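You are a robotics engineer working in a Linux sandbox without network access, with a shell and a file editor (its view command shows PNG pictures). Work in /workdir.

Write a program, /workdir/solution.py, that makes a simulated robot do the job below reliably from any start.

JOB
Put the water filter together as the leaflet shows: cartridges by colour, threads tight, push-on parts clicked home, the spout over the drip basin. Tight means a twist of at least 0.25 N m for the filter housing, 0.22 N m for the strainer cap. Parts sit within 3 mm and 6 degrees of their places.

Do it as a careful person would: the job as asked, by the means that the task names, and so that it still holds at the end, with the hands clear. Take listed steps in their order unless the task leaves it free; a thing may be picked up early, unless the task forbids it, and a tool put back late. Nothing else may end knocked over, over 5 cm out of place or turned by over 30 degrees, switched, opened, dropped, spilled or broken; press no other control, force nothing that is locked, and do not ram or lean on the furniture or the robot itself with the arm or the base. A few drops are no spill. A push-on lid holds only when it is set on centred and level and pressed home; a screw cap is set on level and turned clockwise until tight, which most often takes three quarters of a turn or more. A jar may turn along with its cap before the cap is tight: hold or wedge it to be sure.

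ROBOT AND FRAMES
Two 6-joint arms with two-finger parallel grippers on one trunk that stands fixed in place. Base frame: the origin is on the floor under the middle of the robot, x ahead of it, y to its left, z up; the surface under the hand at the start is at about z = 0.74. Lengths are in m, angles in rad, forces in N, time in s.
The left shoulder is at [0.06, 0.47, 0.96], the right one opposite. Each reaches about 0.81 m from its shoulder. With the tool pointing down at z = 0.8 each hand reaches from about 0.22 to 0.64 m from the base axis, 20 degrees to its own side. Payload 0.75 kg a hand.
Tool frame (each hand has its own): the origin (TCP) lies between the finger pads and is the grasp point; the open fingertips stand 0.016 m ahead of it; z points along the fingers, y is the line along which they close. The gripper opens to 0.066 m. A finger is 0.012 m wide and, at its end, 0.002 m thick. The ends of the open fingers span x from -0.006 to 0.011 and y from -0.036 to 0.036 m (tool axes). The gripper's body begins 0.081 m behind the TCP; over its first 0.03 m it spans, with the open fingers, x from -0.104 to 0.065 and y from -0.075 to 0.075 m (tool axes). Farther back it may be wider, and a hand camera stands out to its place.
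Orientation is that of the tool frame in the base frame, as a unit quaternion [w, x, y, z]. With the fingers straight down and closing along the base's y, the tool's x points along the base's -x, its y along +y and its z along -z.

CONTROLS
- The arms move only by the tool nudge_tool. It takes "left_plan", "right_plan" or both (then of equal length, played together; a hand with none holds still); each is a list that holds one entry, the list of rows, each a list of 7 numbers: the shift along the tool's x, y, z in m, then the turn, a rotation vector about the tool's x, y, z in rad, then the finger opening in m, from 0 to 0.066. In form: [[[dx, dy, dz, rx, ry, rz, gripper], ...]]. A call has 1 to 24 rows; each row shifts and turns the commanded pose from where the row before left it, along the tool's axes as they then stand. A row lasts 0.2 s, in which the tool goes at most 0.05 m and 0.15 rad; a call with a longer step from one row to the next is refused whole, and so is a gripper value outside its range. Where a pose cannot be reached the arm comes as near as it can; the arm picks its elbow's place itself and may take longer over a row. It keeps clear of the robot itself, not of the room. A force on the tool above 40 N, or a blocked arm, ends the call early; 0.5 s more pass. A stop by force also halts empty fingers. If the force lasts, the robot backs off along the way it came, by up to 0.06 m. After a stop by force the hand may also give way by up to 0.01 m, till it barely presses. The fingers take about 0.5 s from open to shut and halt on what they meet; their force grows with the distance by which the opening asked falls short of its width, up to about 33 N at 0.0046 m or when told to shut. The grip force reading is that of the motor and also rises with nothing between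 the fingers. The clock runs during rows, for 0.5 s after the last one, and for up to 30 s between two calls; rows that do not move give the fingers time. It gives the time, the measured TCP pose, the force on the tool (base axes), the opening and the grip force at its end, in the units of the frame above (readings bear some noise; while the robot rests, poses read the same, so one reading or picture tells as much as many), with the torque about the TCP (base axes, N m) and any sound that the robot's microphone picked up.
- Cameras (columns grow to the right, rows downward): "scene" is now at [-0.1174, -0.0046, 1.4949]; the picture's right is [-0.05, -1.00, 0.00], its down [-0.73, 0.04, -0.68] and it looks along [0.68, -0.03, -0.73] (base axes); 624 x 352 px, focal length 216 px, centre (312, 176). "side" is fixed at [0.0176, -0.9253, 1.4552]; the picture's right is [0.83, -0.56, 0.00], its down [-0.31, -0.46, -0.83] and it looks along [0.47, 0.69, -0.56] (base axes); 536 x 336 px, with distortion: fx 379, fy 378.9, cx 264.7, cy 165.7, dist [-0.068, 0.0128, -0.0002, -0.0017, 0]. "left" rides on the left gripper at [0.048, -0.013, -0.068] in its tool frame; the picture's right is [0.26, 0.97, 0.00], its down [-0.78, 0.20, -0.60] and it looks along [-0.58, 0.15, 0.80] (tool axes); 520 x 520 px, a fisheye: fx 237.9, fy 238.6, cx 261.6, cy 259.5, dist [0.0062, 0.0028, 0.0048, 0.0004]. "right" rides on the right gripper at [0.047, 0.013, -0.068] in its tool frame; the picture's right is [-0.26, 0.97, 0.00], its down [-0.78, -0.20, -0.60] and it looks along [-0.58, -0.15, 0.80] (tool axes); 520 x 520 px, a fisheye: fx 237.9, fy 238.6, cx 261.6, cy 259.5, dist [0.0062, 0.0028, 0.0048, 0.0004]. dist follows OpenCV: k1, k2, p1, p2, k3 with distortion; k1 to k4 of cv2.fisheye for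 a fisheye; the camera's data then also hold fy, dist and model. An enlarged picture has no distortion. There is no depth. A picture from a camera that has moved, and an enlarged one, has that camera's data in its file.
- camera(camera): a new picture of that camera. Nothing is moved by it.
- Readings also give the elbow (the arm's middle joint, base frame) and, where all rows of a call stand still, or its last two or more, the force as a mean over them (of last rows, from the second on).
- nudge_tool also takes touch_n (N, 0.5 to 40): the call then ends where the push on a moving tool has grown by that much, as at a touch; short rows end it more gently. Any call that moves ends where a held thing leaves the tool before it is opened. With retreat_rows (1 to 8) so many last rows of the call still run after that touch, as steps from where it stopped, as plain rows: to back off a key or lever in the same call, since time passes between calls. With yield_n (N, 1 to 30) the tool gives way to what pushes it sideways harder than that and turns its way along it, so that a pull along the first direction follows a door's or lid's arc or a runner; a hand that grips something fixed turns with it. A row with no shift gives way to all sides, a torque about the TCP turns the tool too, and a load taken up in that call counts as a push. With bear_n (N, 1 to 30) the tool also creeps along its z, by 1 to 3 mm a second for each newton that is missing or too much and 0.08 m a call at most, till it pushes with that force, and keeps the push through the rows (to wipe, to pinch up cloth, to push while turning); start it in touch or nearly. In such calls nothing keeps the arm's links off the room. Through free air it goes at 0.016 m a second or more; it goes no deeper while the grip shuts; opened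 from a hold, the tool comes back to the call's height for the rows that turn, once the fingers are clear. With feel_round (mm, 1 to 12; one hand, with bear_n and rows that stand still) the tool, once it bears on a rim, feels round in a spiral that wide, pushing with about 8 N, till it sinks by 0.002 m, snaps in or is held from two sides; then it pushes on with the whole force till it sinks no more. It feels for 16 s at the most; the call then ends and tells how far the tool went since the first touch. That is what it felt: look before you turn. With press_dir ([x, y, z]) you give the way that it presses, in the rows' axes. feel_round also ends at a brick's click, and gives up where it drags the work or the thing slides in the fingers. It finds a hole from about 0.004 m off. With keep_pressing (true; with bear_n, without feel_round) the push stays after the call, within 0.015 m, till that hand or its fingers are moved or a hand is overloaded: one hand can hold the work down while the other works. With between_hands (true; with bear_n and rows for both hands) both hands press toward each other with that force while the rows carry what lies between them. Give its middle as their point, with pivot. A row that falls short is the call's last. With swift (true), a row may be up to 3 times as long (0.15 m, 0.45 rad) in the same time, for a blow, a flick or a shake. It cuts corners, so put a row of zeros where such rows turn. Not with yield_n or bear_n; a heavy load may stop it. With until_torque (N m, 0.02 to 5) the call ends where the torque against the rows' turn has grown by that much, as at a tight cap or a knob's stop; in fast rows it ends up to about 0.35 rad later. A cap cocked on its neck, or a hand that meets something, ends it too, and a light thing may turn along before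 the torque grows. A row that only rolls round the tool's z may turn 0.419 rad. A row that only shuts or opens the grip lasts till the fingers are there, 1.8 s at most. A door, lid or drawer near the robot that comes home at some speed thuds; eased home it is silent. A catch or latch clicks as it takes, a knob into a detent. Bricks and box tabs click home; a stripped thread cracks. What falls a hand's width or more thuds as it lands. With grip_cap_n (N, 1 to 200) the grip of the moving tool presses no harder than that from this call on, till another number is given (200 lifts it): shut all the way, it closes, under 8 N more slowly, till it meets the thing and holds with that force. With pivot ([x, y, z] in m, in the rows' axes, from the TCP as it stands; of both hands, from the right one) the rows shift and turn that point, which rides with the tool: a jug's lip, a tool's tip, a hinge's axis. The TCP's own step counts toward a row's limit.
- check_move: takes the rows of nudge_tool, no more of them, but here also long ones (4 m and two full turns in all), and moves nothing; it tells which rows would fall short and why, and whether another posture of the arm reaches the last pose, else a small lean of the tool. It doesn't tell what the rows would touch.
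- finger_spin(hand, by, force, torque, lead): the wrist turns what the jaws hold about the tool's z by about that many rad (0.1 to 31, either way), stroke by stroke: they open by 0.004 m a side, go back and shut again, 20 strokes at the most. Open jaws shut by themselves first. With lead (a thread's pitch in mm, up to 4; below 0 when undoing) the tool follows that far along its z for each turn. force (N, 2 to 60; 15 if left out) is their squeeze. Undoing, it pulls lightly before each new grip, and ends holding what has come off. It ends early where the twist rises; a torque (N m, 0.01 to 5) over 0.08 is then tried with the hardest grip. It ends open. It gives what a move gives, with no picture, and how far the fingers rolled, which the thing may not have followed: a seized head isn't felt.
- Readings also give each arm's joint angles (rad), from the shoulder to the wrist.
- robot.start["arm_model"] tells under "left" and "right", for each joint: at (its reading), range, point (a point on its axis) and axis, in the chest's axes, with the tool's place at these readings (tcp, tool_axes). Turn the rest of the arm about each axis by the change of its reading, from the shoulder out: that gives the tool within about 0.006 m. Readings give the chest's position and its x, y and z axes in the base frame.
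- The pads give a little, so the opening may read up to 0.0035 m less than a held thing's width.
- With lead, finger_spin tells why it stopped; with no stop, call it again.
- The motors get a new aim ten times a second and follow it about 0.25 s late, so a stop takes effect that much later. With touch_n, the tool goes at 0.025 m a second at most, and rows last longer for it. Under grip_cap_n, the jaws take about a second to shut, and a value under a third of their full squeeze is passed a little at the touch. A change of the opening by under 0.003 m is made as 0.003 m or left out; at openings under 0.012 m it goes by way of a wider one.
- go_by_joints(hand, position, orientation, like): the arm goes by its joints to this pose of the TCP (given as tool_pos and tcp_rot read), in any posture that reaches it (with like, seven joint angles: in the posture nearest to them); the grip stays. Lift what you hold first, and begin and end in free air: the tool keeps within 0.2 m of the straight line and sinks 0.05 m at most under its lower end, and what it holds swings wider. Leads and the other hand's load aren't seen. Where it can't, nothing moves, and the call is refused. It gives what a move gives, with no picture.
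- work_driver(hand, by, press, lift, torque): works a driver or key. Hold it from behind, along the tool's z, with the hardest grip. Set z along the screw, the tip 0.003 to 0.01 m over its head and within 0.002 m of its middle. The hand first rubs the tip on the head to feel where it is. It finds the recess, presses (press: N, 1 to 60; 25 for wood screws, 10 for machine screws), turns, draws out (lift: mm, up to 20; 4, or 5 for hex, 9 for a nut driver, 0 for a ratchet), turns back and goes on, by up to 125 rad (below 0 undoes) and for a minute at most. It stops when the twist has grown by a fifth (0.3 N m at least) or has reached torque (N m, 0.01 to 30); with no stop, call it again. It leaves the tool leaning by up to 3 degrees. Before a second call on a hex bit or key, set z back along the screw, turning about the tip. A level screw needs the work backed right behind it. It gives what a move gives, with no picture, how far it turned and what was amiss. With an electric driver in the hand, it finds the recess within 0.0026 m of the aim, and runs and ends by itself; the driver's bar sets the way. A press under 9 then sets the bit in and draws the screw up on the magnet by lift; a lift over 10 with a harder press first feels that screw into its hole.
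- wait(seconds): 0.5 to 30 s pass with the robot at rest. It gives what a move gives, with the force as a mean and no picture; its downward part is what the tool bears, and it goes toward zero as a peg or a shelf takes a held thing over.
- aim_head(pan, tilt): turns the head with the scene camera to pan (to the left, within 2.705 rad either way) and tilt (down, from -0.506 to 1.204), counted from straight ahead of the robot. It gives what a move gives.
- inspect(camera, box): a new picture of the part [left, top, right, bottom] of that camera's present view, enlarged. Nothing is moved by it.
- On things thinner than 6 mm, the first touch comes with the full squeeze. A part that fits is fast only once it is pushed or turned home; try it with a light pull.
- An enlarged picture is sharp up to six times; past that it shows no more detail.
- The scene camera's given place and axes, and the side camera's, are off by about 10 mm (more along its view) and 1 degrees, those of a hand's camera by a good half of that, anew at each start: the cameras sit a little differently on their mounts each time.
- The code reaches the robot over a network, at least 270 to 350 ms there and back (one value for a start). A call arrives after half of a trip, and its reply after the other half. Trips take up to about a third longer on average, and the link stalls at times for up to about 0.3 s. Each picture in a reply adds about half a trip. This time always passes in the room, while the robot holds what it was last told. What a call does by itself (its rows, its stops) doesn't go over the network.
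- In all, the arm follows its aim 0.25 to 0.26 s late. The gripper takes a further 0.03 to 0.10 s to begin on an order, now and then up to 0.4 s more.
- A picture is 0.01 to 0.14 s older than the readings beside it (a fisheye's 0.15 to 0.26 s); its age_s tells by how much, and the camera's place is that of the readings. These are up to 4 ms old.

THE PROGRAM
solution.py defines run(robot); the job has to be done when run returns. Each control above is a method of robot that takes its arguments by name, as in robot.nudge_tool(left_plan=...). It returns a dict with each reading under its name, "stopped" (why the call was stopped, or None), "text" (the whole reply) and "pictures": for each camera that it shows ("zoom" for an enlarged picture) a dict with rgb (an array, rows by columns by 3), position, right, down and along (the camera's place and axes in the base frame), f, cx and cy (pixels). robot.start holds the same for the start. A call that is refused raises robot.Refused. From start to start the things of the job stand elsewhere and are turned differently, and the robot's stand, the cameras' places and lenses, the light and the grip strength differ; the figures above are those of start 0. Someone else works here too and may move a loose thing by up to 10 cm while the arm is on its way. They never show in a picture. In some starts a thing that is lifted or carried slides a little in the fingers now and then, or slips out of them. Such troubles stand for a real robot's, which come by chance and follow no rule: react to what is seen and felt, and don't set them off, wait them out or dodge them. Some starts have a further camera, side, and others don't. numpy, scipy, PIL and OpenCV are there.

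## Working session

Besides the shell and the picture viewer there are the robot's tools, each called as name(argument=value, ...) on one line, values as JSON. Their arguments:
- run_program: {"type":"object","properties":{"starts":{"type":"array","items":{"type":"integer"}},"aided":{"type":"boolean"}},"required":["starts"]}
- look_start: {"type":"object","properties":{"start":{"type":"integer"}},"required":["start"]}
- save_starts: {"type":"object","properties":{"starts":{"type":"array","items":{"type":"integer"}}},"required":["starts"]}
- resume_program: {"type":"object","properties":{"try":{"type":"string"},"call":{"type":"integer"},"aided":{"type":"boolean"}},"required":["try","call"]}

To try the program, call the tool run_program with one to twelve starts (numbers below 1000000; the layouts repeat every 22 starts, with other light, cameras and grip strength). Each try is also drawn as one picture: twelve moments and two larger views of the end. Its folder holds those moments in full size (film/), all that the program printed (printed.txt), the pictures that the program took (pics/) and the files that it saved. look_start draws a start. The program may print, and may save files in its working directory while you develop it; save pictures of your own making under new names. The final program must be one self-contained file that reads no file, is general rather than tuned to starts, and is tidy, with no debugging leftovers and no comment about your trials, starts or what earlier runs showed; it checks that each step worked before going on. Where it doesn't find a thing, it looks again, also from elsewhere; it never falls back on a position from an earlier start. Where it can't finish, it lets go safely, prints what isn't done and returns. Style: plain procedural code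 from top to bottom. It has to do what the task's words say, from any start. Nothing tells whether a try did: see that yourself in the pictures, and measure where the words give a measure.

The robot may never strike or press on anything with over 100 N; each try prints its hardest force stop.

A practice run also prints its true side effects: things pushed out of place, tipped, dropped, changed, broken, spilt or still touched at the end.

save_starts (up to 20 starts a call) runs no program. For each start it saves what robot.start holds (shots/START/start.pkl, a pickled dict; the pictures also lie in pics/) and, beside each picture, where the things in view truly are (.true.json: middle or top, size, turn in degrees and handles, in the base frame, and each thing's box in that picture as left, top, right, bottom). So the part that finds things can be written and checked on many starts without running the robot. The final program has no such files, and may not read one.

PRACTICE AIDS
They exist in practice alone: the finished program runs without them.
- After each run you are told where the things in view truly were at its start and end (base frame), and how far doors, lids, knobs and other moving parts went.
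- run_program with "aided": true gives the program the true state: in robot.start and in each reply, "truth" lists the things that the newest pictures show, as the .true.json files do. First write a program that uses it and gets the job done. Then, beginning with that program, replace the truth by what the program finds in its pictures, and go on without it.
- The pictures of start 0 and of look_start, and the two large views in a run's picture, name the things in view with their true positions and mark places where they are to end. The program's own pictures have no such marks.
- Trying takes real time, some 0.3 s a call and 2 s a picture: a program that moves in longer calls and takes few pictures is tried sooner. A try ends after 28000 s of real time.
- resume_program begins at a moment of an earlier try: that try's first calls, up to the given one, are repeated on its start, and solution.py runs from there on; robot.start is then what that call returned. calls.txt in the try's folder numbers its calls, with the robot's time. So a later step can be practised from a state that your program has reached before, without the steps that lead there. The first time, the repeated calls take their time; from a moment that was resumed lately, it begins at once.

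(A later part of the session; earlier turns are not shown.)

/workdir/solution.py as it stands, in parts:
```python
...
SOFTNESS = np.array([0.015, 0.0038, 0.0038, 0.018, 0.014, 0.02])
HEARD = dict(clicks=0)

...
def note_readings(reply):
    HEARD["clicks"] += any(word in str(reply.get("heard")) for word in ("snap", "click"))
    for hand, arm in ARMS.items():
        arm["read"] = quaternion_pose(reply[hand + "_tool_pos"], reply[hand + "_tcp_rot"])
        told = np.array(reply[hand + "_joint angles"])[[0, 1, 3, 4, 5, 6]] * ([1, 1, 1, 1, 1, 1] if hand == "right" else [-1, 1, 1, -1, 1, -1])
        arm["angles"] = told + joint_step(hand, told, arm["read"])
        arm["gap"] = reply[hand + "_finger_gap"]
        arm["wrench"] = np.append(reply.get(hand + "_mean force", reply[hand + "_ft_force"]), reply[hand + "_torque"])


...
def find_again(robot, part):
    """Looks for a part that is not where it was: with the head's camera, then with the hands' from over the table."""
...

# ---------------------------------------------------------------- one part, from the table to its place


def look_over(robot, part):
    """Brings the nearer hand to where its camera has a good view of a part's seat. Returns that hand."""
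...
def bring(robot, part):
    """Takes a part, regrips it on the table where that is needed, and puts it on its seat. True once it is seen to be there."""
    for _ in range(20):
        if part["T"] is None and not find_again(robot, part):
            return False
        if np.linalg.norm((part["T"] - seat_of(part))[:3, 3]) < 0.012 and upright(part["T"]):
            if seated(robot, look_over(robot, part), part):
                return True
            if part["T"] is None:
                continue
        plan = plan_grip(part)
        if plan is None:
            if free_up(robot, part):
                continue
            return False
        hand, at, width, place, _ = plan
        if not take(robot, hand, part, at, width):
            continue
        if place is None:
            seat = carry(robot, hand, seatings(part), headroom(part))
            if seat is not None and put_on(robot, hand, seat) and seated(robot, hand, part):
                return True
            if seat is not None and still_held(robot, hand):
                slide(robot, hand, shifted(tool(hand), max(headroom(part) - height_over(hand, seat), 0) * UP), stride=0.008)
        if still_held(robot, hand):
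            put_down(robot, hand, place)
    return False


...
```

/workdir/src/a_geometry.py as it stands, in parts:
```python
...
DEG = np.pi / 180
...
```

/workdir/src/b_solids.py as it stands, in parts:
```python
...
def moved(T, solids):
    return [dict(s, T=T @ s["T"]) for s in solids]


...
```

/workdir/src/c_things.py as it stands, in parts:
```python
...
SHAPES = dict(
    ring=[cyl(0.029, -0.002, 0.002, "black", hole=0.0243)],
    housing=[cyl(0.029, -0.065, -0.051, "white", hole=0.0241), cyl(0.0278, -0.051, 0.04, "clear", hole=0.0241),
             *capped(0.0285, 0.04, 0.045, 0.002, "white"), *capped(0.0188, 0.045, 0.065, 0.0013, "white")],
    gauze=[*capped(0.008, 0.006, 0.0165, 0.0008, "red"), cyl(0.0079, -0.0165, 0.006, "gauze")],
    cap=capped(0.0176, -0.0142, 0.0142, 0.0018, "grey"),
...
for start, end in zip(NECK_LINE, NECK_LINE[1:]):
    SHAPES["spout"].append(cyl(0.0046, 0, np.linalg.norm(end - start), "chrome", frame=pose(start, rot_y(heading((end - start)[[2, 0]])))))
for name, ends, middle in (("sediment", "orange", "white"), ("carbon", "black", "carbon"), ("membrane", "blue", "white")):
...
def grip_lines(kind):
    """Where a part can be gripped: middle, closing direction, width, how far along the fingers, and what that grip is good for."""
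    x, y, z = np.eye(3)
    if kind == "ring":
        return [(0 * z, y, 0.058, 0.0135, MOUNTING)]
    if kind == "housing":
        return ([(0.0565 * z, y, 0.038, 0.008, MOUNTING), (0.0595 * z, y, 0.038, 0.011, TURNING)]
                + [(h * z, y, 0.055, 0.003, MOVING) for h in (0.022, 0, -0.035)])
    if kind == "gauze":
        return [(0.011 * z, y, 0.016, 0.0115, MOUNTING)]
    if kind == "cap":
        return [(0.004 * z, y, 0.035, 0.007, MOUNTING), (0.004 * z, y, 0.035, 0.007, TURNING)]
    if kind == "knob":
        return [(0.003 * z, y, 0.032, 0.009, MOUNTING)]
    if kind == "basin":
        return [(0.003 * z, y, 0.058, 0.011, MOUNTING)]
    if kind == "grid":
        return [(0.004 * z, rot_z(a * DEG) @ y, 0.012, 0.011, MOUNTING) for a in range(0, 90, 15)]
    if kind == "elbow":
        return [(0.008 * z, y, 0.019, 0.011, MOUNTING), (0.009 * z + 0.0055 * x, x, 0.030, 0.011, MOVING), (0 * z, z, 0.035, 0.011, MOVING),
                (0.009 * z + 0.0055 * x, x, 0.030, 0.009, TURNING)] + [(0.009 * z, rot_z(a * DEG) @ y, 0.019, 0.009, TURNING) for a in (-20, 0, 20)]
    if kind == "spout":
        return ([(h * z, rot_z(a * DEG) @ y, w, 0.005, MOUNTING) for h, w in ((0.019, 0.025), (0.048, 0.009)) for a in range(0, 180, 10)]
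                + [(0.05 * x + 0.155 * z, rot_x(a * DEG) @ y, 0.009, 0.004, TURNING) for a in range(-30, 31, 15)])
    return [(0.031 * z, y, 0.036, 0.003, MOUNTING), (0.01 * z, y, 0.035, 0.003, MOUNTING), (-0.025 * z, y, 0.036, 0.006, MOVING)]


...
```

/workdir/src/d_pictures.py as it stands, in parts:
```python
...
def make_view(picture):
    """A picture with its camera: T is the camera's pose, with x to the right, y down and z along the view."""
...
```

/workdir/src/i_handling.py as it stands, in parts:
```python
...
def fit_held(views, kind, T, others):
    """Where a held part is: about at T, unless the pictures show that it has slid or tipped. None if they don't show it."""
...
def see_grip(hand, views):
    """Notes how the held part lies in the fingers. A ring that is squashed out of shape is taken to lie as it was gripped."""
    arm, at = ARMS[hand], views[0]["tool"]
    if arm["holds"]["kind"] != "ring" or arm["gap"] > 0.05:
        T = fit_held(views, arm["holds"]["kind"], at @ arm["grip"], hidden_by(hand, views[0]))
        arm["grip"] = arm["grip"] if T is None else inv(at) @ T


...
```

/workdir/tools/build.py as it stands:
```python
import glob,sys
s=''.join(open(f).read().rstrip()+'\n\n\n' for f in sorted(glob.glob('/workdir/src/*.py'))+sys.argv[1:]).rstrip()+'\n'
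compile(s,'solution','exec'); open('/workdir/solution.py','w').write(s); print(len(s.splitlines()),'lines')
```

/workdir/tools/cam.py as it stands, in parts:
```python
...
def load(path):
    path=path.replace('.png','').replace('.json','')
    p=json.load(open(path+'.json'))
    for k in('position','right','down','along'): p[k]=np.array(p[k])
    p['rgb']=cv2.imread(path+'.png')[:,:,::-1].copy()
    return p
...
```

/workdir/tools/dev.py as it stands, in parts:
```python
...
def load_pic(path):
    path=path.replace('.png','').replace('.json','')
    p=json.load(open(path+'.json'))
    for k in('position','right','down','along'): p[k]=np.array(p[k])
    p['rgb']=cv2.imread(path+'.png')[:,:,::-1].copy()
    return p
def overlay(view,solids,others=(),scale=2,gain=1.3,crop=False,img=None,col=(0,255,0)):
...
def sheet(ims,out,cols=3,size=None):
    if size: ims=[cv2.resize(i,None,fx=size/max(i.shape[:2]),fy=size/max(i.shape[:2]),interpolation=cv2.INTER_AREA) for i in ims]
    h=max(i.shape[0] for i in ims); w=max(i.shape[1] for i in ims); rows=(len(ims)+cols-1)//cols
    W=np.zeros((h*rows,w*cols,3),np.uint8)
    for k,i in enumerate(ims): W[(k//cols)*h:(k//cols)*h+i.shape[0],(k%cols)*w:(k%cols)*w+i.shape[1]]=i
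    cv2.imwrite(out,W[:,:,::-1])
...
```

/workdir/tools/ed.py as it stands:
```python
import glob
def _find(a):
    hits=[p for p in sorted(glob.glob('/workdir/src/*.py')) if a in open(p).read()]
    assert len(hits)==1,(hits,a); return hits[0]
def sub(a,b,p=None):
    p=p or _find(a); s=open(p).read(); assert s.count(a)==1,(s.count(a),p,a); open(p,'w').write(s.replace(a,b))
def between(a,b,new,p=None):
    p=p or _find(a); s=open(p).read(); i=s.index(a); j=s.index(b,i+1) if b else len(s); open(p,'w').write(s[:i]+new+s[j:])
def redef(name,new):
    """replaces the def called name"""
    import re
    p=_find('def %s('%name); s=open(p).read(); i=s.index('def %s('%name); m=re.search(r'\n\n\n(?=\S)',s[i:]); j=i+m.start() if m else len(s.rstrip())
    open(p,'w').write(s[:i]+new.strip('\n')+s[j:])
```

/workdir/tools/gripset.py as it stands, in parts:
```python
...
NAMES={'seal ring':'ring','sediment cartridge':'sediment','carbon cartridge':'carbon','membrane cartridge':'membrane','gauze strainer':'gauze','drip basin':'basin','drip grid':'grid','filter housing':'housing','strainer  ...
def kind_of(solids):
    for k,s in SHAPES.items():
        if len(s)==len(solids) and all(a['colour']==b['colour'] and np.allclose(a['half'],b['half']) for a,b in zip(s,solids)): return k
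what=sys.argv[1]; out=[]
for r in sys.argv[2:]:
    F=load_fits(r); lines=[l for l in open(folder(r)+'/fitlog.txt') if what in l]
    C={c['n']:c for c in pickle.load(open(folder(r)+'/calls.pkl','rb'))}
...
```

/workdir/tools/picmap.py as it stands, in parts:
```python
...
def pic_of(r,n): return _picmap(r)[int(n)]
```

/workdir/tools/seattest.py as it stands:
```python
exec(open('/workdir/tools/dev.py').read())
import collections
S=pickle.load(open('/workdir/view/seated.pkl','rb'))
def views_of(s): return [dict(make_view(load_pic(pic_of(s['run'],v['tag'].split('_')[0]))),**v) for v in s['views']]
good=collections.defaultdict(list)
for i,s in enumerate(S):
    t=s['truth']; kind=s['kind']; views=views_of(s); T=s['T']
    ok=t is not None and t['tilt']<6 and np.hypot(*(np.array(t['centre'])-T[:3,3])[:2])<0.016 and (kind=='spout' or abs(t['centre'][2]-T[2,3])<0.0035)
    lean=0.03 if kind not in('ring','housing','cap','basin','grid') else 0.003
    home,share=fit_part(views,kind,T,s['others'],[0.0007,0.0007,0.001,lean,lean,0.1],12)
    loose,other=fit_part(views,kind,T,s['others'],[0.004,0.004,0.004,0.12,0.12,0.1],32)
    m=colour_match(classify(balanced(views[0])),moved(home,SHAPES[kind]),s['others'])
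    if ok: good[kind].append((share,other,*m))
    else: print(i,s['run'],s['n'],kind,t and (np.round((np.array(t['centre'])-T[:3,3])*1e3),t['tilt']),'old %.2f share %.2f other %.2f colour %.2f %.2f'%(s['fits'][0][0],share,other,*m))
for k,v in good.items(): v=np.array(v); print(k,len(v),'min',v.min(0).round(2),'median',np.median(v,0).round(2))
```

```bash
cd /workdir; python3 - <<'E'
s=open('tools/gripset.py').read()
s=s.replace("def kind_of(solids):\n","def kind_of(solids):\n    if solids[0]['colour']=='chrome': return 'spout'\n    if len(solids)==3 and solids[0]['colour']=='grey': return 'basin'\n")
open('tools/gripset.py','w').write(s)
E
sed -i "s/lines=\[l for l in open(folder(r)+'\/fitlog.txt') if what in l\]/lines=[l for l in open(folder(r)+'\/fitlog.txt') if what in l or what=='see_grip' and 'fit_held' in l]/" tools/gripset.py
python3 tools/gripset.py see_grip 025_111 025_112 025_116 025_124 025_113 023_69 024_88 024_90 024_91 024_92 024_94 024_98 024_102 024_104
cat > tools/spouttest.py <<'E'
exec(open('/workdir/tools/dev.py').read())
S=pickle.load(open('/workdir/view/see_grip.pkl','rb'))
_fit=fit; RES=[]
def fit(*a,**k):
    r=_fit(*a,**k); RES.append(r); return r
def views_of(s): return [dict(make_view(load_pic(pic_of(s['run'],v['tag'].split('_')[0]))),**v) for v in s['views']]
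ims=[]
for s in S:
    if s['kind']!='spout' or s['n']>940 and s['run']=='025_124': continue
    RES.clear(); V=views_of(s); T=fit_held(V,'spout',s['T'],s['others'])
    print(s['run'],s['n'],None if T is None else np.round(np.append((T-s['T'])[:3,3]*1e3,np.arccos(T[2,2])/DEG),1),s['truth'] and s['truth']['tilt'],' '.join('%.2f'%r[1] for r in RES))
    ims.append(overlay(V[-1],moved(s['T'] if T is None else T,SHAPES['spout']),s['others'],scale=.75)[::-1,::-1].copy())
sheet(ims[:12],'/workdir/view/a.png',4)
E
python3 tools/spouttest.py
```

```text
691
Counter({'elbow': 126, 'housing': 125, 'gauze': 97, 'grid': 82, 'ring': 78, 'carbon': 37, 'membrane': 36, 'knob': 27, 'sediment': 24, 'basin': 21, 'cap': 20, 'spout': 18})
025_111 1017 [-3.4 -0.8  0.1  0.5] 2 0.51 0.52 0.30 0.23 0.24 0.27 0.26 0.31 0.27 0.30 0.52 0.52 0.42 0.37
025_111 1020 [-0.3  0.4  0.6  0.5] 2 0.51 0.52 0.21 0.30 0.37 0.22 0.31 0.31 0.29 0.36 0.51 0.52 0.52 0.39
025_112 1126 [-2.1 -2.  -0.6  0.6] 1 0.40 0.44 0.31 0.19 0.27 0.21 0.22 0.30 0.36 0.36 0.41 0.44 0.41 0.35
025_112 1129 [ 0.1  0.3 -0.4  0.6] 0 0.45 0.45 0.22 0.23 0.22 0.20 0.26 0.38 0.40 0.38 0.44 0.45 0.44 0.40
025_112 1135 [ 0.1 -0.  -0.4  0.4] 0 0.45 0.44 0.21 0.26 0.23 0.18 0.23 0.39 0.41 0.39 0.45 0.44 0.44 0.37
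025_112 1138 [-0.3  0.3 -0.4  0.4] 0 0.44 0.45 0.23 0.20 0.21 0.25 0.24 0.41 0.41 0.41 0.42 0.45 0.41 0.40
025_116 1041 [-14.1  -0.5 -13.6   7.6] 8 0.25 0.27 0.35 0.25 0.34 0.29 0.26 0.35 0.43 0.33 0.26 0.27 0.32 0.38
025_116 1045 [-10.6  -0.4  -1.7   3.4] 3 0.30 0.44 0.28 0.44 0.44 0.42 0.45 0.20 0.35 0.35 0.44 0.44 0.31 0.22
025_116 1048 [ 0.1 -0.2 -0.2  1.1] 5 0.44 0.46 0.31 0.27 0.27 0.23 0.43 0.27 0.26 0.44 0.45 0.46 0.48 0.27
025_124 708 [ -1.8   4.5   2.  103.3] 94 0.43 0.66 0.42 0.42 0.51 0.69 0.48 0.33 0.29 0.68 0.67 0.66 0.65 0.46
025_124 710 [-0.2 -0.4  1.  93.2] 83 0.68 0.71
025_124 935 [-14.3  -0.6 -11.7   6.3] 7 0.22 0.23 0.22 0.41 0.25 0.25 0.34 0.34 0.49 0.32 0.30 0.23 0.28 0.40
025_124 939 None 5 0.28 0.31 0.17 0.17 0.27 0.29 0.25 0.21 0.20 0.23 0.30 0.31 0.30 0.27
024_102 836 [ -1.2   6.6   2.4 108.3] 96 0.49 0.53 0.53 0.60 0.52 0.59 0.41 0.32 0.44 0.48 0.52 0.53 0.49 0.47
024_102 838 [-0.3 -0.5  1.1 94. ] 90 0.55 0.60 0.47 0.43 0.61 0.55 0.44 0.35 0.35 0.44 0.52 0.60 0.54 0.49
024_104 1109 [-2.4 -1.8 -0.9  1.1] 2 0.40 0.45 0.30 0.41 0.40 0.26 0.26 0.29 0.33 0.32 0.44 0.45 0.37 0.33
024_104 1112 [0.2 0.1 0.  0.2] 1 0.44 0.45 0.42 0.35 0.31 0.29 0.28 0.33 0.27 0.31 0.44 0.45 0.45 0.36
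```

View /workdir/view/a.png

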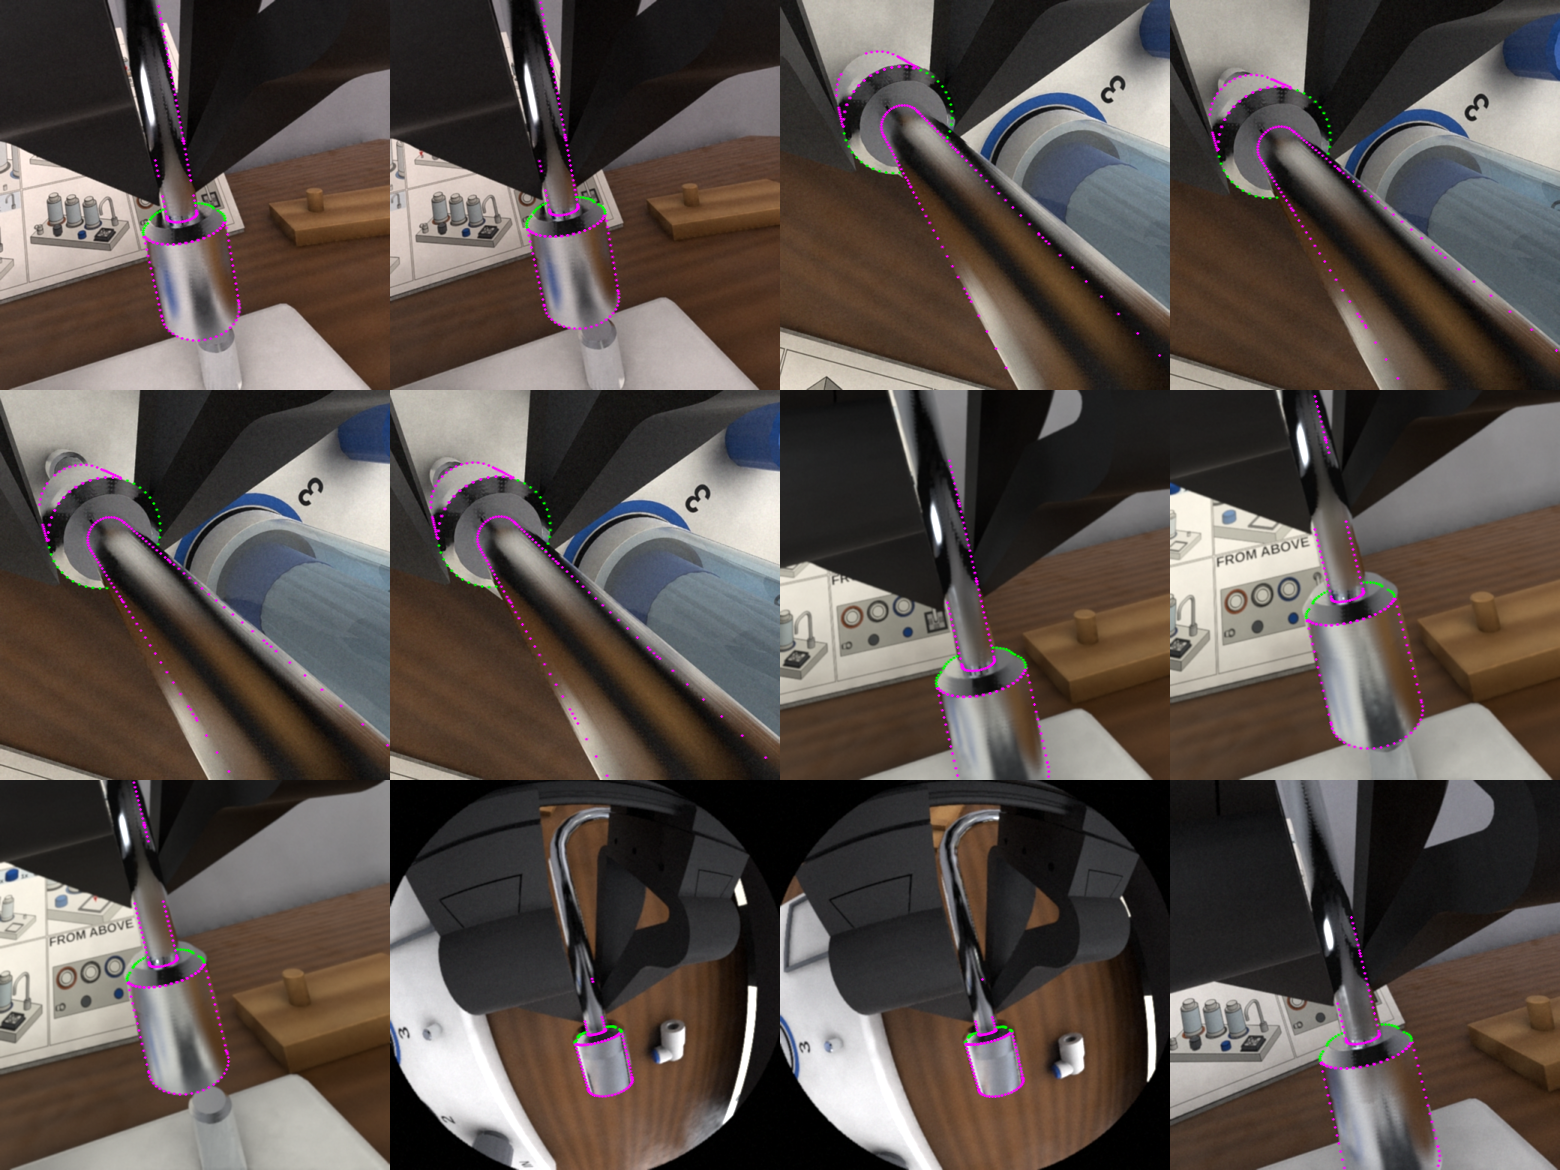

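```bash
cd /workdir; sed -i 's/append(cyl(0.0046, 0, np.linalg.norm(end/append(cyl(0.0049, 0, np.linalg.norm(end/; s/(0.048, 0.009))/(0.048, 0.01))/; s/@ y, 0.009, 0.004, TURNING/@ y, 0.01, 0.004, TURNING/' src/c_things.py; (timeout 550 python3 tools/griptest.py ring,housing,gauze,cap,knob,elbow,basin,grid,carbon,sediment,membrane | grep "BAD\|None\|old share" | cut -c1-150) & (python3 tools/gripset.py seated 025_110 025_111 025_112 025_116 025_124 025_113 023_69 >/dev/null; timeout 500 python3 tools/seattest.py | cut -c1-150 | tail -16); wait
```

```text
54 025_112 1162 spout (array([-43.,   5.,  79.]), 4) old 0.52 share 0.55 other 0.57 colour 0.87 0.53
67 025_116 844 elbow (array([-9., 13.,  0.]), 0) old 0.60 share 0.60 other 0.60 colour 0.91 0.34
70 025_116 1056 spout (array([ -5., -31.,  79.]), 4) old 0.43 share 0.43 other 0.43 colour 0.86 0.39
71 025_116 1068 spout (array([-50.,  14.,  79.]), 4) old 0.37 share 0.41 other 0.52 colour 0.88 0.52
88 025_124 950 spout (array([-45., -17.,  45.]), 39) old 0.15 share 0.15 other 0.18 colour 0.76 0.23
ring 21 min [0.79 0.8  0.79 0.47] median [0.87 0.87 0.88 0.52]
sediment 7 min [0.64 0.63 0.94 0.8 ] median [0.74 0.74 0.95 0.84]
carbon 7 min [0.54 0.54 0.75 0.54] median [0.59 0.59 0.83 0.68]
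membrane 7 min [0.64 0.64 0.91 0.67] median [0.75 0.75 0.94 0.79]
housing 20 min [0.41 0.46 0.75 0.23] median [0.49 0.53 0.82 0.44]
gauze 6 min [0.59 0.61 0.68 0.49] median [0.67 0.68 0.71 0.53]
cap 6 min [0.65 0.65 0.92 0.62] median [0.69 0.69 0.93 0.63]
knob 6 min [0.75 0.75 0.88 0.7 ] median [0.78 0.79 0.9  0.78]
elbow 11 min [0.53 0.56 0.89 0.21] median [0.65 0.65 0.94 0.37]
basin 6 min [0.6  0.56 0.81 0.59] median [0.61 0.62 0.82 0.61]
grid 6 min [0.74 0.73 0.69 0.13] median [0.78 0.79 0.78 0.2 ]
78 025_112 612 gauze true 5 prior 1 got 1 0.73/228 0.75/225 BAD
276 023_69 85 ring true 0 prior 0 got None 0.09/243 0.15/230 0.15/226 0.11/243 0.16/234 0.13/221 0.13/211 
336 024_88 517 housing true 61 prior 89 got 92 0.31/67 0.39/69 0.10/172 0.09/63 0.25/107 0.26/137 0.25/130 BAD
478 024_92 805 elbow true 16 prior 1 got 0 0.56/291 0.60/289 0.60/288 0.52/255 0.60/288 0.49/224 0.60/288 BAD
506 024_94 611 gauze true 40 prior 1 got 24 0.46/41 0.46/41 0.44/40 0.45/41 0.40/35 0.46/41 0.48/67 BAD
509 024_94 637 gauze true 34 prior 1 got None 0.41/40 0.42/39 0.39/37 0.40/38 0.46/41 0.39/38 0.40/41 BAD
627 024_102 687 gauze true 45 prior 0 got 28 0.46/33 0.47/34 0.46/34 0.46/33 0.43/31 0.55/37 0.53/55 BAD
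ring 14 old share 0.69 new 0.69 (min 0.09) count x1.00 tilt err 0.4
membrane 14 old share 0.70 new 0.70 (min 0.60) count x1.00 tilt err 0.4
elbow 25 old share 0.61 new 0.62 (min 0.44) count x1.43 tilt err 0.8
sediment 14 old share 0.72 new 0.72 (min 0.63) count x1.01 tilt err 0.6
carbon 14 old share 0.63 new 0.63 (min 0.50) count x1.00 tilt err 0.5
housing 42 old share 0.49 new 0.51 (min 0.35) count x1.44 tilt err 0.7
gauze 20 old share 0.56 new 0.68 (min 0.49) count x0.99 tilt err 1.0
cap 9 old share 0.67 new 0.67 (min 0.58) count x1.00 tilt err 0.4
knob 9 old share 0.63 new 0.63 (min 0.50) count x1.00 tilt err 0.4
basin 8 old share 0.60 new 0.60 (min 0.56) count x1.04 tilt err 0.5
grid 7 old share 0.57 new 0.57 (min 0.47) count x1.00 tilt err 0.5
```

```bash
cd /workdir; cat > /tmp/e3.py <<'E'
exec(open('/workdir/tools/ed.py').read())
sub('HEARD = dict(clicks=0)','HEARD = dict(clicks=0, clock=0.0)')
sub('''    HEARD["clicks"] += any(''','''    HEARD["clock"] = reply["clock"]
    HEARD["clicks"] += any(''')
sub('''        if part["T"] is None and not find_again(robot, part):
            return False
        off =''','''        if HEARD["clock"] > PATIENCE or part["T"] is None and not find_again(robot, part):
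            return False
        off =''')
sub('''# ---------------------------------------------------------------- one part, from the table to its place
''','''# ---------------------------------------------------------------- one part, from the table to its place

PATIENCE = 9000
''')
E
python3 /tmp/e3.py; echo "PATIENCE = 3800" >> exp/trace.py; python3 tools/build.py exp/devlog.py exp/trace.py; python3 -m pyflakes solution.py 2>/dev/null | head; SHOW=spout timeout 300 python3 tools/plantest.py 12 5 8 9 14 2>&1 | tail -8 | cut -c1-200
```

```text
2460 lines
--- layout 5 [0.56 0.09] 19
   draw elbow [0.75 0.53] ('left', '37/-19', 0.048, array([-0.04,  0.  ])) 1s
spout    0.68,-0.25 | r w10 45/-16 (2.6) > 45/-36 (2.6) swivel -90:12 29/57 press r 37/46  2s
--- layout 8 [0.55 0.02] 19
spout    0.67,-0.32 | r w10 61/21 (5.8) > 59/-31 (5.6) swivel -59:8 14/30 press r 37/58  1s
--- layout 9 [0.54 0.01] 19
spout    0.69,-0.32 | r w10 45/-19 (2.3) > 44/-31 (2.9) swivel -90:12 14/63 press r 37/59  1s
--- layout 14 [0.54 0.1 ] 19
```

run_program(starts=[137,140,141,144,145,147], aided=true)

```text
start 137: the program ran to its end; ended at 2085 s after 943 calls; force stops 2, the hardest at 40 N; side effects: none; picture: runs/026_start137/film.png
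truly, at the start (base frame, m): seal ring middle [0.484, -0.216, 0.759], turned -91.0 degrees; sediment cartridge middle [0.527, 0.419, 0.784], turned -171.0 degrees; seal ring middle [0.483, -0.294, 0.759], turned -91.0 degrees; carbon cartridge middle [0.443, 0.507, 0.784], turned -8.0 degrees; seal ring middle [0.482, -0.372, 0.759], turned -91.0 degrees; membrane cartridge middle [0.448, 0.289, 0.784], turned 113.0 degrees; gauze strainer middle [0.304, 0.447, 0.756], turned 135.0 degrees; drip basin middle [0.582, -0.228, 0.75], turned -68.0 degrees; drip grid middle [0.711, -0.419, 0.75], turned 13.0 degrees; filter housing middle [0.762, 0.335, 0.769], turned -169.0 degrees; filter housing middle [0.34, 0.313, 0.769], turned -85.0 degrees; filter housing middle [0.628, 0.387, 0.769], turned -117.0 degrees; strainer cap middle [0.353, 0.105, 0.754], turned 105.0 degrees; inlet elbow middle [0.75, 0.524, 0.75], turned 130.0 degrees; tap knob middle [0.372, -0.177, 0.751], turned -134.0 degrees; swan-neck spout middle [0.676, -0.296, 0.835], turned 0.0 degrees
truly, at the end (base frame, m): seal ring middle [0.446, 0.276, 0.776], turned -1.0 degrees; sediment cartridge middle [0.361, 0.422, 0.833], turned -114.0 degrees; seal ring middle [0.405, 0.35, 0.776], turned 21.0 degrees; carbon cartridge middle [0.404, 0.349, 0.833], turned 10.0 degrees; seal ring middle [0.361, 0.422, 0.776], turned 1.0 degrees; membrane cartridge middle [0.446, 0.276, 0.833], turned 92.0 degrees; gauze strainer middle [0.301, 0.45, 0.756], turned 129.0 degrees; drip basin middle [0.582, -0.228, 0.75], turned -68.0 degrees; drip grid middle [0.711, -0.419, 0.75], turned 13.0 degrees; filter housing middle [0.404, 0.349, 0.843], turned 148.0 degrees; filter housing middle [0.361, 0.422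, 0.843], turned 136.0 degrees; filter housing middle [0.628, 0.387, 0.769], turned -117.0 degrees; strainer cap middle [0.353, 0.107, 0.754], turned 106.0 degrees; inlet elbow middle [0.75, 0.524, 0.75], turned 130.0 degrees; tap knob middle [0.372, -0.177, 0.751], turned -134.0 degrees; swan-neck spout middle [0.676, -0.296, 0.835], turned 0.0 degrees
Not done: housing, housing, gauze, cap, knob, elbow, basin, grid, spout

start 140: the program ran to its end; ended at 1575 s after 733 calls; force stops 2, the hardest at 40 N; side effects: none; picture: runs/026_start140/film.png
truly, at the start (base frame, m): seal ring middle [0.438, -0.31, 0.759], turned -114.0 degrees; sediment cartridge middle [0.574, 0.299, 0.784], turned -91.0 degrees; seal ring middle [0.406, -0.381, 0.759], turned -114.0 degrees; carbon cartridge middle [0.463, 0.459, 0.784], turned 112.0 degrees; seal ring middle [0.374, -0.452, 0.759], turned -114.0 degrees; membrane cartridge middle [0.575, 0.241, 0.784], turned 107.0 degrees; gauze strainer middle [0.336, 0.219, 0.756], turned -169.0 degrees; drip basin middle [0.556, -0.279, 0.75], turned -82.0 degrees; drip grid middle [0.755, -0.499, 0.75], turned 84.0 degrees; filter housing middle [0.667, 0.164, 0.769], turned 89.0 degrees; filter housing middle [0.653, 0.478, 0.769], turned 127.0 degrees; filter housing middle [0.557, 0.404, 0.769], turned -61.0 degrees; strainer cap middle [0.505, 0.235, 0.754], turned 78.0 degrees; inlet elbow middle [0.394, 0.331, 0.75], turned -79.0 degrees; tap knob middle [0.292, -0.059, 0.751], turned -2.0 degrees; swan-neck spout middle [0.67, -0.359, 0.835], turned 4.0 degrees
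truly, at the end (base frame, m): seal ring middle [0.556, 0.221, 0.798], turned 10.0 degrees; sediment cartridge middle [0.556, 0.216, 0.855], turned -89.0 degrees; seal ring middle [0.56, 0.137, 0.792], turned -21.0 degrees; carbon cartridge middle [0.56, 0.131, 0.849], turned 25.0 degrees; seal ring middle [0.563, 0.053, 0.786], turned -17.0 degrees; membrane cartridge middle [0.564, 0.047, 0.842], turned 139.0 degrees; gauze strainer middle [0.336, 0.219, 0.756], turned -169.0 degrees; drip basin middle [0.556, -0.279, 0.75], turned -82.0 degrees; drip grid middle [0.755, -0.499, 0.75], turned 84.0 degrees; filter housing middle [0.557, 0.215, 0.865], turned 5.0 degrees; filter housing middle [0.56, 0.131, 0.859], turned 139.0 degrees; filter housing middle [0.557, 0.404, 0.769], turned -61.0 degrees; strainer cap middle [0.559, 0.268, 0.754], turned 63.0 degrees; inlet elbow middle [0.394, 0.331, 0.75], turned -79.0 degrees; tap knob middle [0.292, -0.059, 0.751], turned -2.0 degrees; swan-neck spout middle [0.67, -0.359, 0.835], turned 4.0 degrees
Not done: housing, housing, gauze, cap, knob, elbow, basin, grid, spout

start 141: the program ran to its end; ended at 2278 s after 800 calls; force stops 5, the hardest at 40 N; side effects: wf elbow on the floor; picture: runs/026_start141/film.png
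truly, at the start (base frame, m): seal ring middle [0.36, -0.286, 0.759], turned -76.0 degrees; sediment cartridge middle [0.546, 0.216, 0.784], turned 145.0 degrees; seal ring middle [0.379, -0.362, 0.759], turned -76.0 degrees; carbon cartridge middle [0.545, 0.31, 0.784], turned 92.0 degrees; seal ring middle [0.397, -0.437, 0.759], turned -76.0 degrees; membrane cartridge middle [0.662, 0.115, 0.784], turned 101.0 degrees; gauze strainer middle [0.397, 0.172, 0.756], turned -114.0 degrees; drip basin middle [0.549, -0.318, 0.75], turned -114.0 degrees; drip grid middle [0.565, -0.457, 0.75], turned 171.0 degrees; filter housing middle [0.71, 0.332, 0.769], turned 72.0 degrees; filter housing middle [0.579, 0.546, 0.769], turned 89.0 degrees; filter housing middle [0.475, 0.419, 0.769], turned -1.0 degrees; strainer cap middle [0.395, -0.024, 0.754], turned -168.0 degrees; inlet elbow middle [0.487, 0.309, 0.75], turned -143.0 degrees; tap knob middle [0.351, -0.092, 0.751], turned 21.0 degrees; swan-neck spout middle [0.679, -0.368, 0.835], turned -10.0 degrees
truly, at the end (base frame, m): seal ring middle [0.424, 0.418, 0.776], turned 16.0 degrees; sediment cartridge middle [0.327, 0.56, 0.833], turned -36.0 degrees; seal ring middle [0.376, 0.49, 0.776], turned -155.0 degrees; carbon cartridge middle [0.376, 0.49, 0.833], turned 74.0 degrees; seal ring middle [0.327, 0.559, 0.776], turned 34.0 degrees; membrane cartridge middle [0.424, 0.42, 0.833], turned -43.0 degrees; gauze strainer middle [0.343, 0.162, 0.756], turned -79.0 degrees; drip basin middle [0.549, -0.318, 0.75], turned -114.0 degrees; drip grid middle [0.565, -0.457, 0.75], turned 171.0 degrees; filter housing middle [0.71, 0.332, 0.769], turned 72.0 degrees; filter housing middle [0.375, 0.49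, 0.843], turned -174.0 degrees; filter housing middle [0.513, 0.605, 0.769], turned -100.0 degrees; strainer cap middle [0.395, -0.024, 0.754], turned -168.0 degrees; inlet elbow middle [-0.784, 0.916, 0.01], turned 176.0 degrees; tap knob middle [0.351, -0.092, 0.751], turned 21.0 degrees; swan-neck spout middle [0.679, -0.368, 0.835], turned -10.0 degrees
Not done: housing, housing, housing, gauze, cap, knob, elbow, basin, grid, spout

start 144: the program ran to its end; ended at 1003 s after 487 calls; force stops 0; side effects: none; picture: runs/026_start144/film.png
truly, at the start (base frame, m): seal ring middle [0.384, -0.27, 0.759], turned -119.0 degrees; sediment cartridge middle [0.675, 0.343, 0.784], turned -99.0 degrees; seal ring middle [0.346, -0.338, 0.759], turned -119.0 degrees; carbon cartridge middle [0.756, 0.307, 0.784], turned -161.0 degrees; seal ring middle [0.308, -0.406, 0.759], turned -119.0 degrees; membrane cartridge middle [0.587, 0.218, 0.784], turned -103.0 degrees; gauze strainer middle [0.399, 0.244, 0.756], turned 22.0 degrees; drip basin middle [0.618, -0.373, 0.75], turned -123.0 degrees; drip grid middle [0.736, -0.467, 0.75], turned 85.0 degrees; filter housing middle [0.607, 0.318, 0.769], turned 88.0 degrees; filter housing middle [0.342, 0.383, 0.769], turned -143.0 degrees; filter housing middle [0.647, 0.473, 0.769], turned 130.0 degrees; strainer cap middle [0.504, 0.255, 0.754], turned 177.0 degrees; inlet elbow middle [0.51, 0.382, 0.75], turned -40.0 degrees; tap knob middle [0.384, -0.132, 0.751], turned 100.0 degrees; swan-neck spout middle [0.751, -0.314, 0.835], turned -23.0 degrees
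truly, at the end (base frame, m): seal ring middle [0.56, 0.033, 0.776], turned 158.0 degrees; sediment cartridge middle [0.559, 0.118, 0.833], turned -119.0 degrees; seal ring middle [0.559, 0.117, 0.776], turned -46.0 degrees; carbon cartridge middle [0.559, 0.034, 0.833], turned -161.0 degrees; seal ring middle [0.56, -0.052, 0.776], turned -18.0 degrees; membrane cartridge middle [0.559, -0.052, 0.833], turned -164.0 degrees; gauze strainer middle [0.399, 0.244, 0.756], turned 22.0 degrees; drip basin middle [0.618, -0.373, 0.75], turned -123.0 degrees; drip grid middle [0.736, -0.467, 0.75], turned 85.0 degrees; filter housing middle [0.607, 0.318, 0.769], turned 88.0 degrees; filter housing middle [0.342, 0.383, 0.769], turned -143.0 degrees; filter housing middle [0.559, 0.033, 0.843], turned 121.0 degrees; strainer cap middle [0.504, 0.255, 0.754], turned 177.0 degrees; inlet elbow middle [0.51, 0.382, 0.75], turned -40.0 degrees; tap knob middle [0.384, -0.132, 0.751], turned 100.0 degrees; swan-neck spout middle [0.751, -0.314, 0.835], turned -23.0 degrees
Not done: housing, housing, housing, gauze, cap, knob, elbow, basin, grid, spout

start 145: the program ran to its end; ended at 1001 s after 496 calls; force stops 0; side effects: none; picture: runs/026_start145/film.png
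truly, at the start (base frame, m): seal ring middle [0.475, -0.327, 0.759], turned -90.0 degrees; sediment cartridge middle [0.556, 0.224, 0.784], turned 128.0 degrees; seal ring middle [0.475, -0.405, 0.759], turned -90.0 degrees; carbon cartridge middle [0.568, 0.348, 0.784], turned -41.0 degrees; seal ring middle [0.475, -0.483, 0.759], turned -90.0 degrees; membrane cartridge middle [0.676, 0.04, 0.784], turned -177.0 degrees; gauze strainer middle [0.506, 0.319, 0.756], turned -42.0 degrees; drip basin middle [0.626, -0.553, 0.75], turned 101.0 degrees; drip grid middle [0.289, -0.434, 0.75], turned -113.0 degrees; filter housing middle [0.435, 0.279, 0.769], turned 101.0 degrees; filter housing middle [0.716, 0.185, 0.805], turned -50.0 degrees; filter housing middle [0.679, 0.427, 0.769], turned 142.0 degrees; strainer cap middle [0.483, 0.423, 0.754], turned -136.0 degrees; inlet elbow middle [0.667, 0.323, 0.75], turned 117.0 degrees; tap knob middle [0.327, -0.077, 0.751], turned -28.0 degrees; swan-neck spout middle [0.661, -0.269, 0.835], turned -4.0 degrees
truly, at the end (base frame, m): seal ring middle [0.56, -0.02, 0.776], turned -18.0 degrees; sediment cartridge middle [0.559, 0.065, 0.833], turned 161.0 degrees; seal ring middle [0.559, -0.105, 0.776], turned -17.0 degrees; carbon cartridge middle [0.559, -0.02, 0.833], turned 39.0 degrees; seal ring middle [0.558, 0.066, 0.776], turned 18.0 degrees; membrane cartridge middle [0.677, 0.038, 0.784], turned -177.0 degrees; gauze strainer middle [0.506, 0.319, 0.756], turned -42.0 degrees; drip basin middle [0.626, -0.553, 0.75], turned 101.0 degrees; drip grid middle [0.289, -0.434, 0.75], turned -113.0 degrees; filter housing middle [0.435, 0.279, 0.769], turned 101.0 degrees; filter housing middle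 [0.716, 0.185, 0.805], turned -50.0 degrees; filter housing middle [0.679, 0.427, 0.769], turned 142.0 degrees; strainer cap middle [0.483, 0.423, 0.754], turned -136.0 degrees; inlet elbow middle [0.667, 0.323, 0.75], turned 117.0 degrees; tap knob middle [0.327, -0.077, 0.751], turned -28.0 degrees; swan-neck spout middle [0.661, -0.269, 0.835], turned -4.0 degrees
Not done: membrane, housing, housing, housing, gauze, cap, knob, elbow, basin, grid, spout

start 147: the program ran to its end; ended at 1915 s after 837 calls; force stops 2, the hardest at 40 N; side effects: none; picture: runs/026_start147/film.png
truly, at the start (base frame, m): seal ring middle [0.487, -0.3, 0.759], turned -92.0 degrees; sediment cartridge middle [0.583, 0.228, 0.784], turned 94.0 degrees; seal ring middle [0.485, -0.378, 0.759], turned -92.0 degrees; carbon cartridge middle [0.454, 0.296, 0.784], turned 167.0 degrees; seal ring middle [0.482, -0.456, 0.759], turned -92.0 degrees; membrane cartridge middle [0.374, 0.208, 0.784], turned -105.0 degrees; gauze strainer middle [0.705, 0.298, 0.756], turned 84.0 degrees; drip basin middle [0.582, -0.31, 0.75], turned -94.0 degrees; drip grid middle [0.367, -0.461, 0.75], turned 42.0 degrees; filter housing middle [0.665, 0.147, 0.769], turned 86.0 degrees; filter housing middle [0.519, 0.482, 0.769], turned 171.0 degrees; filter housing middle [0.812, 0.384, 0.769], turned -176.0 degrees; strainer cap middle [0.586, 0.402, 0.754], turned 48.0 degrees; inlet elbow middle [0.414, 0.42, 0.75], turned 161.0 degrees; tap knob middle [0.66, -0.419, 0.751], turned -115.0 degrees; swan-neck spout middle [0.667, -0.314, 0.835], turned 2.0 degrees
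truly, at the end (base frame, m): seal ring middle [0.461, 0.242, 0.776], turned -1.0 degrees; sediment cartridge middle [0.421, 0.319, 0.833], turned 132.0 degrees; seal ring middle [0.499, 0.168, 0.776], turned 9.0 degrees; carbon cartridge middle [0.46, 0.244, 0.833], turned 123.0 degrees; seal ring middle [0.422, 0.319, 0.776], turned -15.0 degrees; membrane cartridge middle [0.499, 0.168, 0.833], turned 116.0 degrees; gauze strainer middle [0.705, 0.298, 0.756], turned 84.0 degrees; drip basin middle [0.582, -0.31, 0.75], turned -94.0 degrees; drip grid middle [0.367, -0.461, 0.75], turned 42.0 degrees; filter housing middle [0.665, 0.147, 0.769], turned 86.0 degrees; filter housing middle [0.519, 0.482, 0.769], turned 171.0 degrees; filter housing middle [0.461, 0.243, 0.843], turned -170.0 degrees; strainer cap middle [0.586, 0.402, 0.754], turned 48.0 degrees; inlet elbow middle [0.414, 0.42, 0.75], turned 161.0 degrees; tap knob middle [0.66, -0.419, 0.751], turned -115.0 degrees; swan-neck spout middle [0.667, -0.314, 0.835], turned 2.0 degrees
solution.py:2372: RuntimeWarning: invalid value encountered in arccos
  def ori(hand, T): return '%d/%d' % (np.arccos(-T[2, 2]) / DEG, wrap(heading(T[:3, 2]) - heading(T[:3, 3] - shoulder(hand))) / DEG)
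Not done: housing, housing, housing, gauze, cap, knob, elbow, basin, grid, spout
```

```bash
cd /workdir; for s in 137 140 141 144 147; do echo == $s; grep -A7 "widest_swing" runs/026_start$s/log.txt | head -9 | cut -c1-230; done
```

```text
== 137
[295 651s] widest_swing left w38 n15 37/59..37/-60
[364 815s] screwed_down 8.5 after 119:15 120:16 120:13 120:12 120:14 120:15 120:8 120:17 120:66 120:59 119:83 119:93 base (-0.3 3.4) 0.2 true 559 81 843 t0 y123
[394 876s] screwed_down 8.4 after 119:84 119:95 119:96 119:94 base (-0.6 4.2) 0.3 true 559 82 843 t0 y123
[394 876s] screw_tight FAILED 
[394 876s] plan_grip housing (568 77 844) left w38 44/-22 via None c2.5
   [404] nudge_tool stopped=stopped in row 14 (left hand): the arm was blocked; the commanded pose is now the measured  
[405 902s] slide HELD BACK (-13.0 12.1 -98.4)
   [406] nudge_tool stopped=stopped in row 5 (left hand): the force on the tool passed its limit at 40 N (the readings  
--
== 140
[332 694s] widest_swing left w38 n12 45/51..45/-45
[418 872s] screwed_down 8.8 after 96:11 96:15 95:8 96:11 95:15 96:14 95:13 96:16 95:15 94:21 95:16 94:65 95:56 93:66 94:68 base (1.1 2.2) -0.2 true 560 31 843 t0 y141
[454 941s] screwed_down 8.8 after 94:71 94:62 94:68 94:66 94:65 base (1.5 2.5) -0.2 true 560 31 843 t0 y140
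[454 941s] screw_tight FAILED 
[454 941s] plan_grip housing (564 45 843) left w38 44/10 via None c2.2
[463 962s] slide HELD BACK (-5.7 18.1 -93.7)
   [464] nudge_tool stopped=stopped in row 5 (left hand): the force on the tool passed its limit at 40 N (the readings  
   [466] nudge_tool stopped=stopped in row 18 (left hand): the held thing left the tool; the commanded pose is now the  
--
== 141
[279 635s] widest_swing left w38 n11 45/46..45/-42
[367 851s] screwed_down 8.2 after 87:12 87:14 88:13 88:13 87:12 88:12 88:13 87:11 88:11 88:11 89:16 88:12 87:87 87:75 87:73 87:65 base (-0.1 1.8) -0.0 true 559 30 843 t0 y153
[407 939s] screwed_down 8.1 after 87:63 87:76 87:71 87:73 87:67 87:67 base (-0.0 2.4) 0.0 true 559 31 843 t0 y152
[407 939s] screw_tight FAILED 
[407 939s] plan_grip housing (573 17 844) left w38 45/11 via None c2.1
[409 945s] locate False (573 17 844) -> None
[409 945s] take False gap 66.0 true 559 31 843 t0 y152
[418 956s] survey 6s housing(570 15 847)
== 144
[294 627s] widest_swing left w38 n12 45/46..45/-49
[378 802s] screwed_down 8.8 after 53!:-13 96:8 96:7 96:15 95:11 96:8 96:11 95:9 95:13 95:4 96:12 95:61 95:66 95:76 94:66 base (1.4 2.0) -0.2 true 560 31 843 t0 y122
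[413 866s] screwed_down 8.8 after 53!:-59 95:67 95:67 95:57 95:56 base (1.1 2.6) -0.1 true 560 32 843 t0 y122
[449 930s] screwed_down 8.9 after 95:64 95:63 39!:-67 95:64 95:71 base (0.7 3.5) 0.1 true 559 33 843 t0 y121
[484 992s] screwed_down 8.8 after 11!:-46 95:74 95:56 95:60 95:66 base (0.7 4.1) 0.2 true 559 33 843 t0 y121
[484 992s] screw_tight FAILED 
[484 992s] mount_part housing False =====
end [487] 1003s cpu 157
== 147
[282 647s] widest_swing left w38 n12 45/48..44/-48
[366 829s] screwed_down 8.7 after 96:11 96:9 95:13 96:17 96:12 96:9 95:11 95:9 96:15 96:11 96:14 95:72 94:73 94:70 95:75 base (-0.1 2.9) -0.0 true 559 31 843 t0 y174
[400 896s] screwed_down 9.0 after 95:73 94:60 94:77 95:65 95:60 base (-0.1 2.5) -0.0 true 559 31 843 t0 y174
[400 896s] screw_tight FAILED 
[400 896s] plan_grip housing (565 30 843) left w38 44/10 via None c2.3
[409 917s] slide HELD BACK (-9.1 14.3 -94.3)
   [410] nudge_tool stopped=stopped in row 5 (left hand): the force on the tool passed its limit at 40 N (the readings  
   [412] nudge_tool stopped=stopped in row 19 (left hand): the held thing left the tool; the commanded pose is now the  
--
```

```bash
cd /workdir; tail -22 runs/026_start145/log.txt | cut -c1-200
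```

```text
[419 850s] locate True (663 62 783) -> (675 42 782)
[419 850s] draw membrane left 52/-17 w0 (-20 35) (675 42 782) true 677 39 784 t0 y-177 -> (675 42 782) true 677 39 784 t0 y-177
[419 850s] plan_grip membrane (675 42 782) NONE
[433 875s] locate True (663 62 783) -> (675 41 782)
[433 875s] draw membrane left 52/-17 w0 (-20 35) (675 42 782) true 677 39 784 t0 y-177 -> (675 41 782) true 677 39 784 t0 y-177
[433 875s] plan_grip membrane (675 41 782) NONE
[445 898s] locate True (662 61 782) -> (673 40 782)
[445 898s] draw membrane left 67/-25 w0 (-20 35) (675 41 782) true 677 39 784 t0 y-177 -> (673 40 782) true 677 39 784 t0 y-177
[445 898s] plan_grip membrane (673 40 782) NONE
[459 925s] locate True (663 62 783) -> (675 42 782)
[459 925s] draw membrane left 52/-17 w0 (-20 35) (673 40 782) true 677 39 784 t0 y-177 -> (675 42 782) true 677 39 784 t0 y-177
[459 925s] plan_grip membrane (675 42 782) NONE
[471 948s] locate True (661 61 782) -> (673 40 782)
[471 948s] draw membrane left 67/-25 w0 (-20 35) (675 42 782) true 677 39 784 t0 y-177 -> (673 40 782) true 677 38 784 t0 y-177
[471 948s] plan_grip membrane (673 40 782) NONE
[482 970s] locate True (663 62 782) -> (675 42 782)
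[482 970s] draw membrane left 52/-17 w0 (-20 35) (673 40 782) true 677 38 784 t0 y-177 -> (675 42 782) true 677 38 784 t0 y-177
[482 970s] plan_grip membrane (675 42 782) NONE
[494 992s] locate True (663 61 782) -> (675 41 782)
[494 992s] draw membrane left 52/-17 w0 (-20 35) (675 42 782) true 677 38 784 t0 y-177 -> (675 41 782) true 677 38 784 t0 y-177
[494 992s] mount_part membrane False =====
end [496] 1000s cpu 224
```

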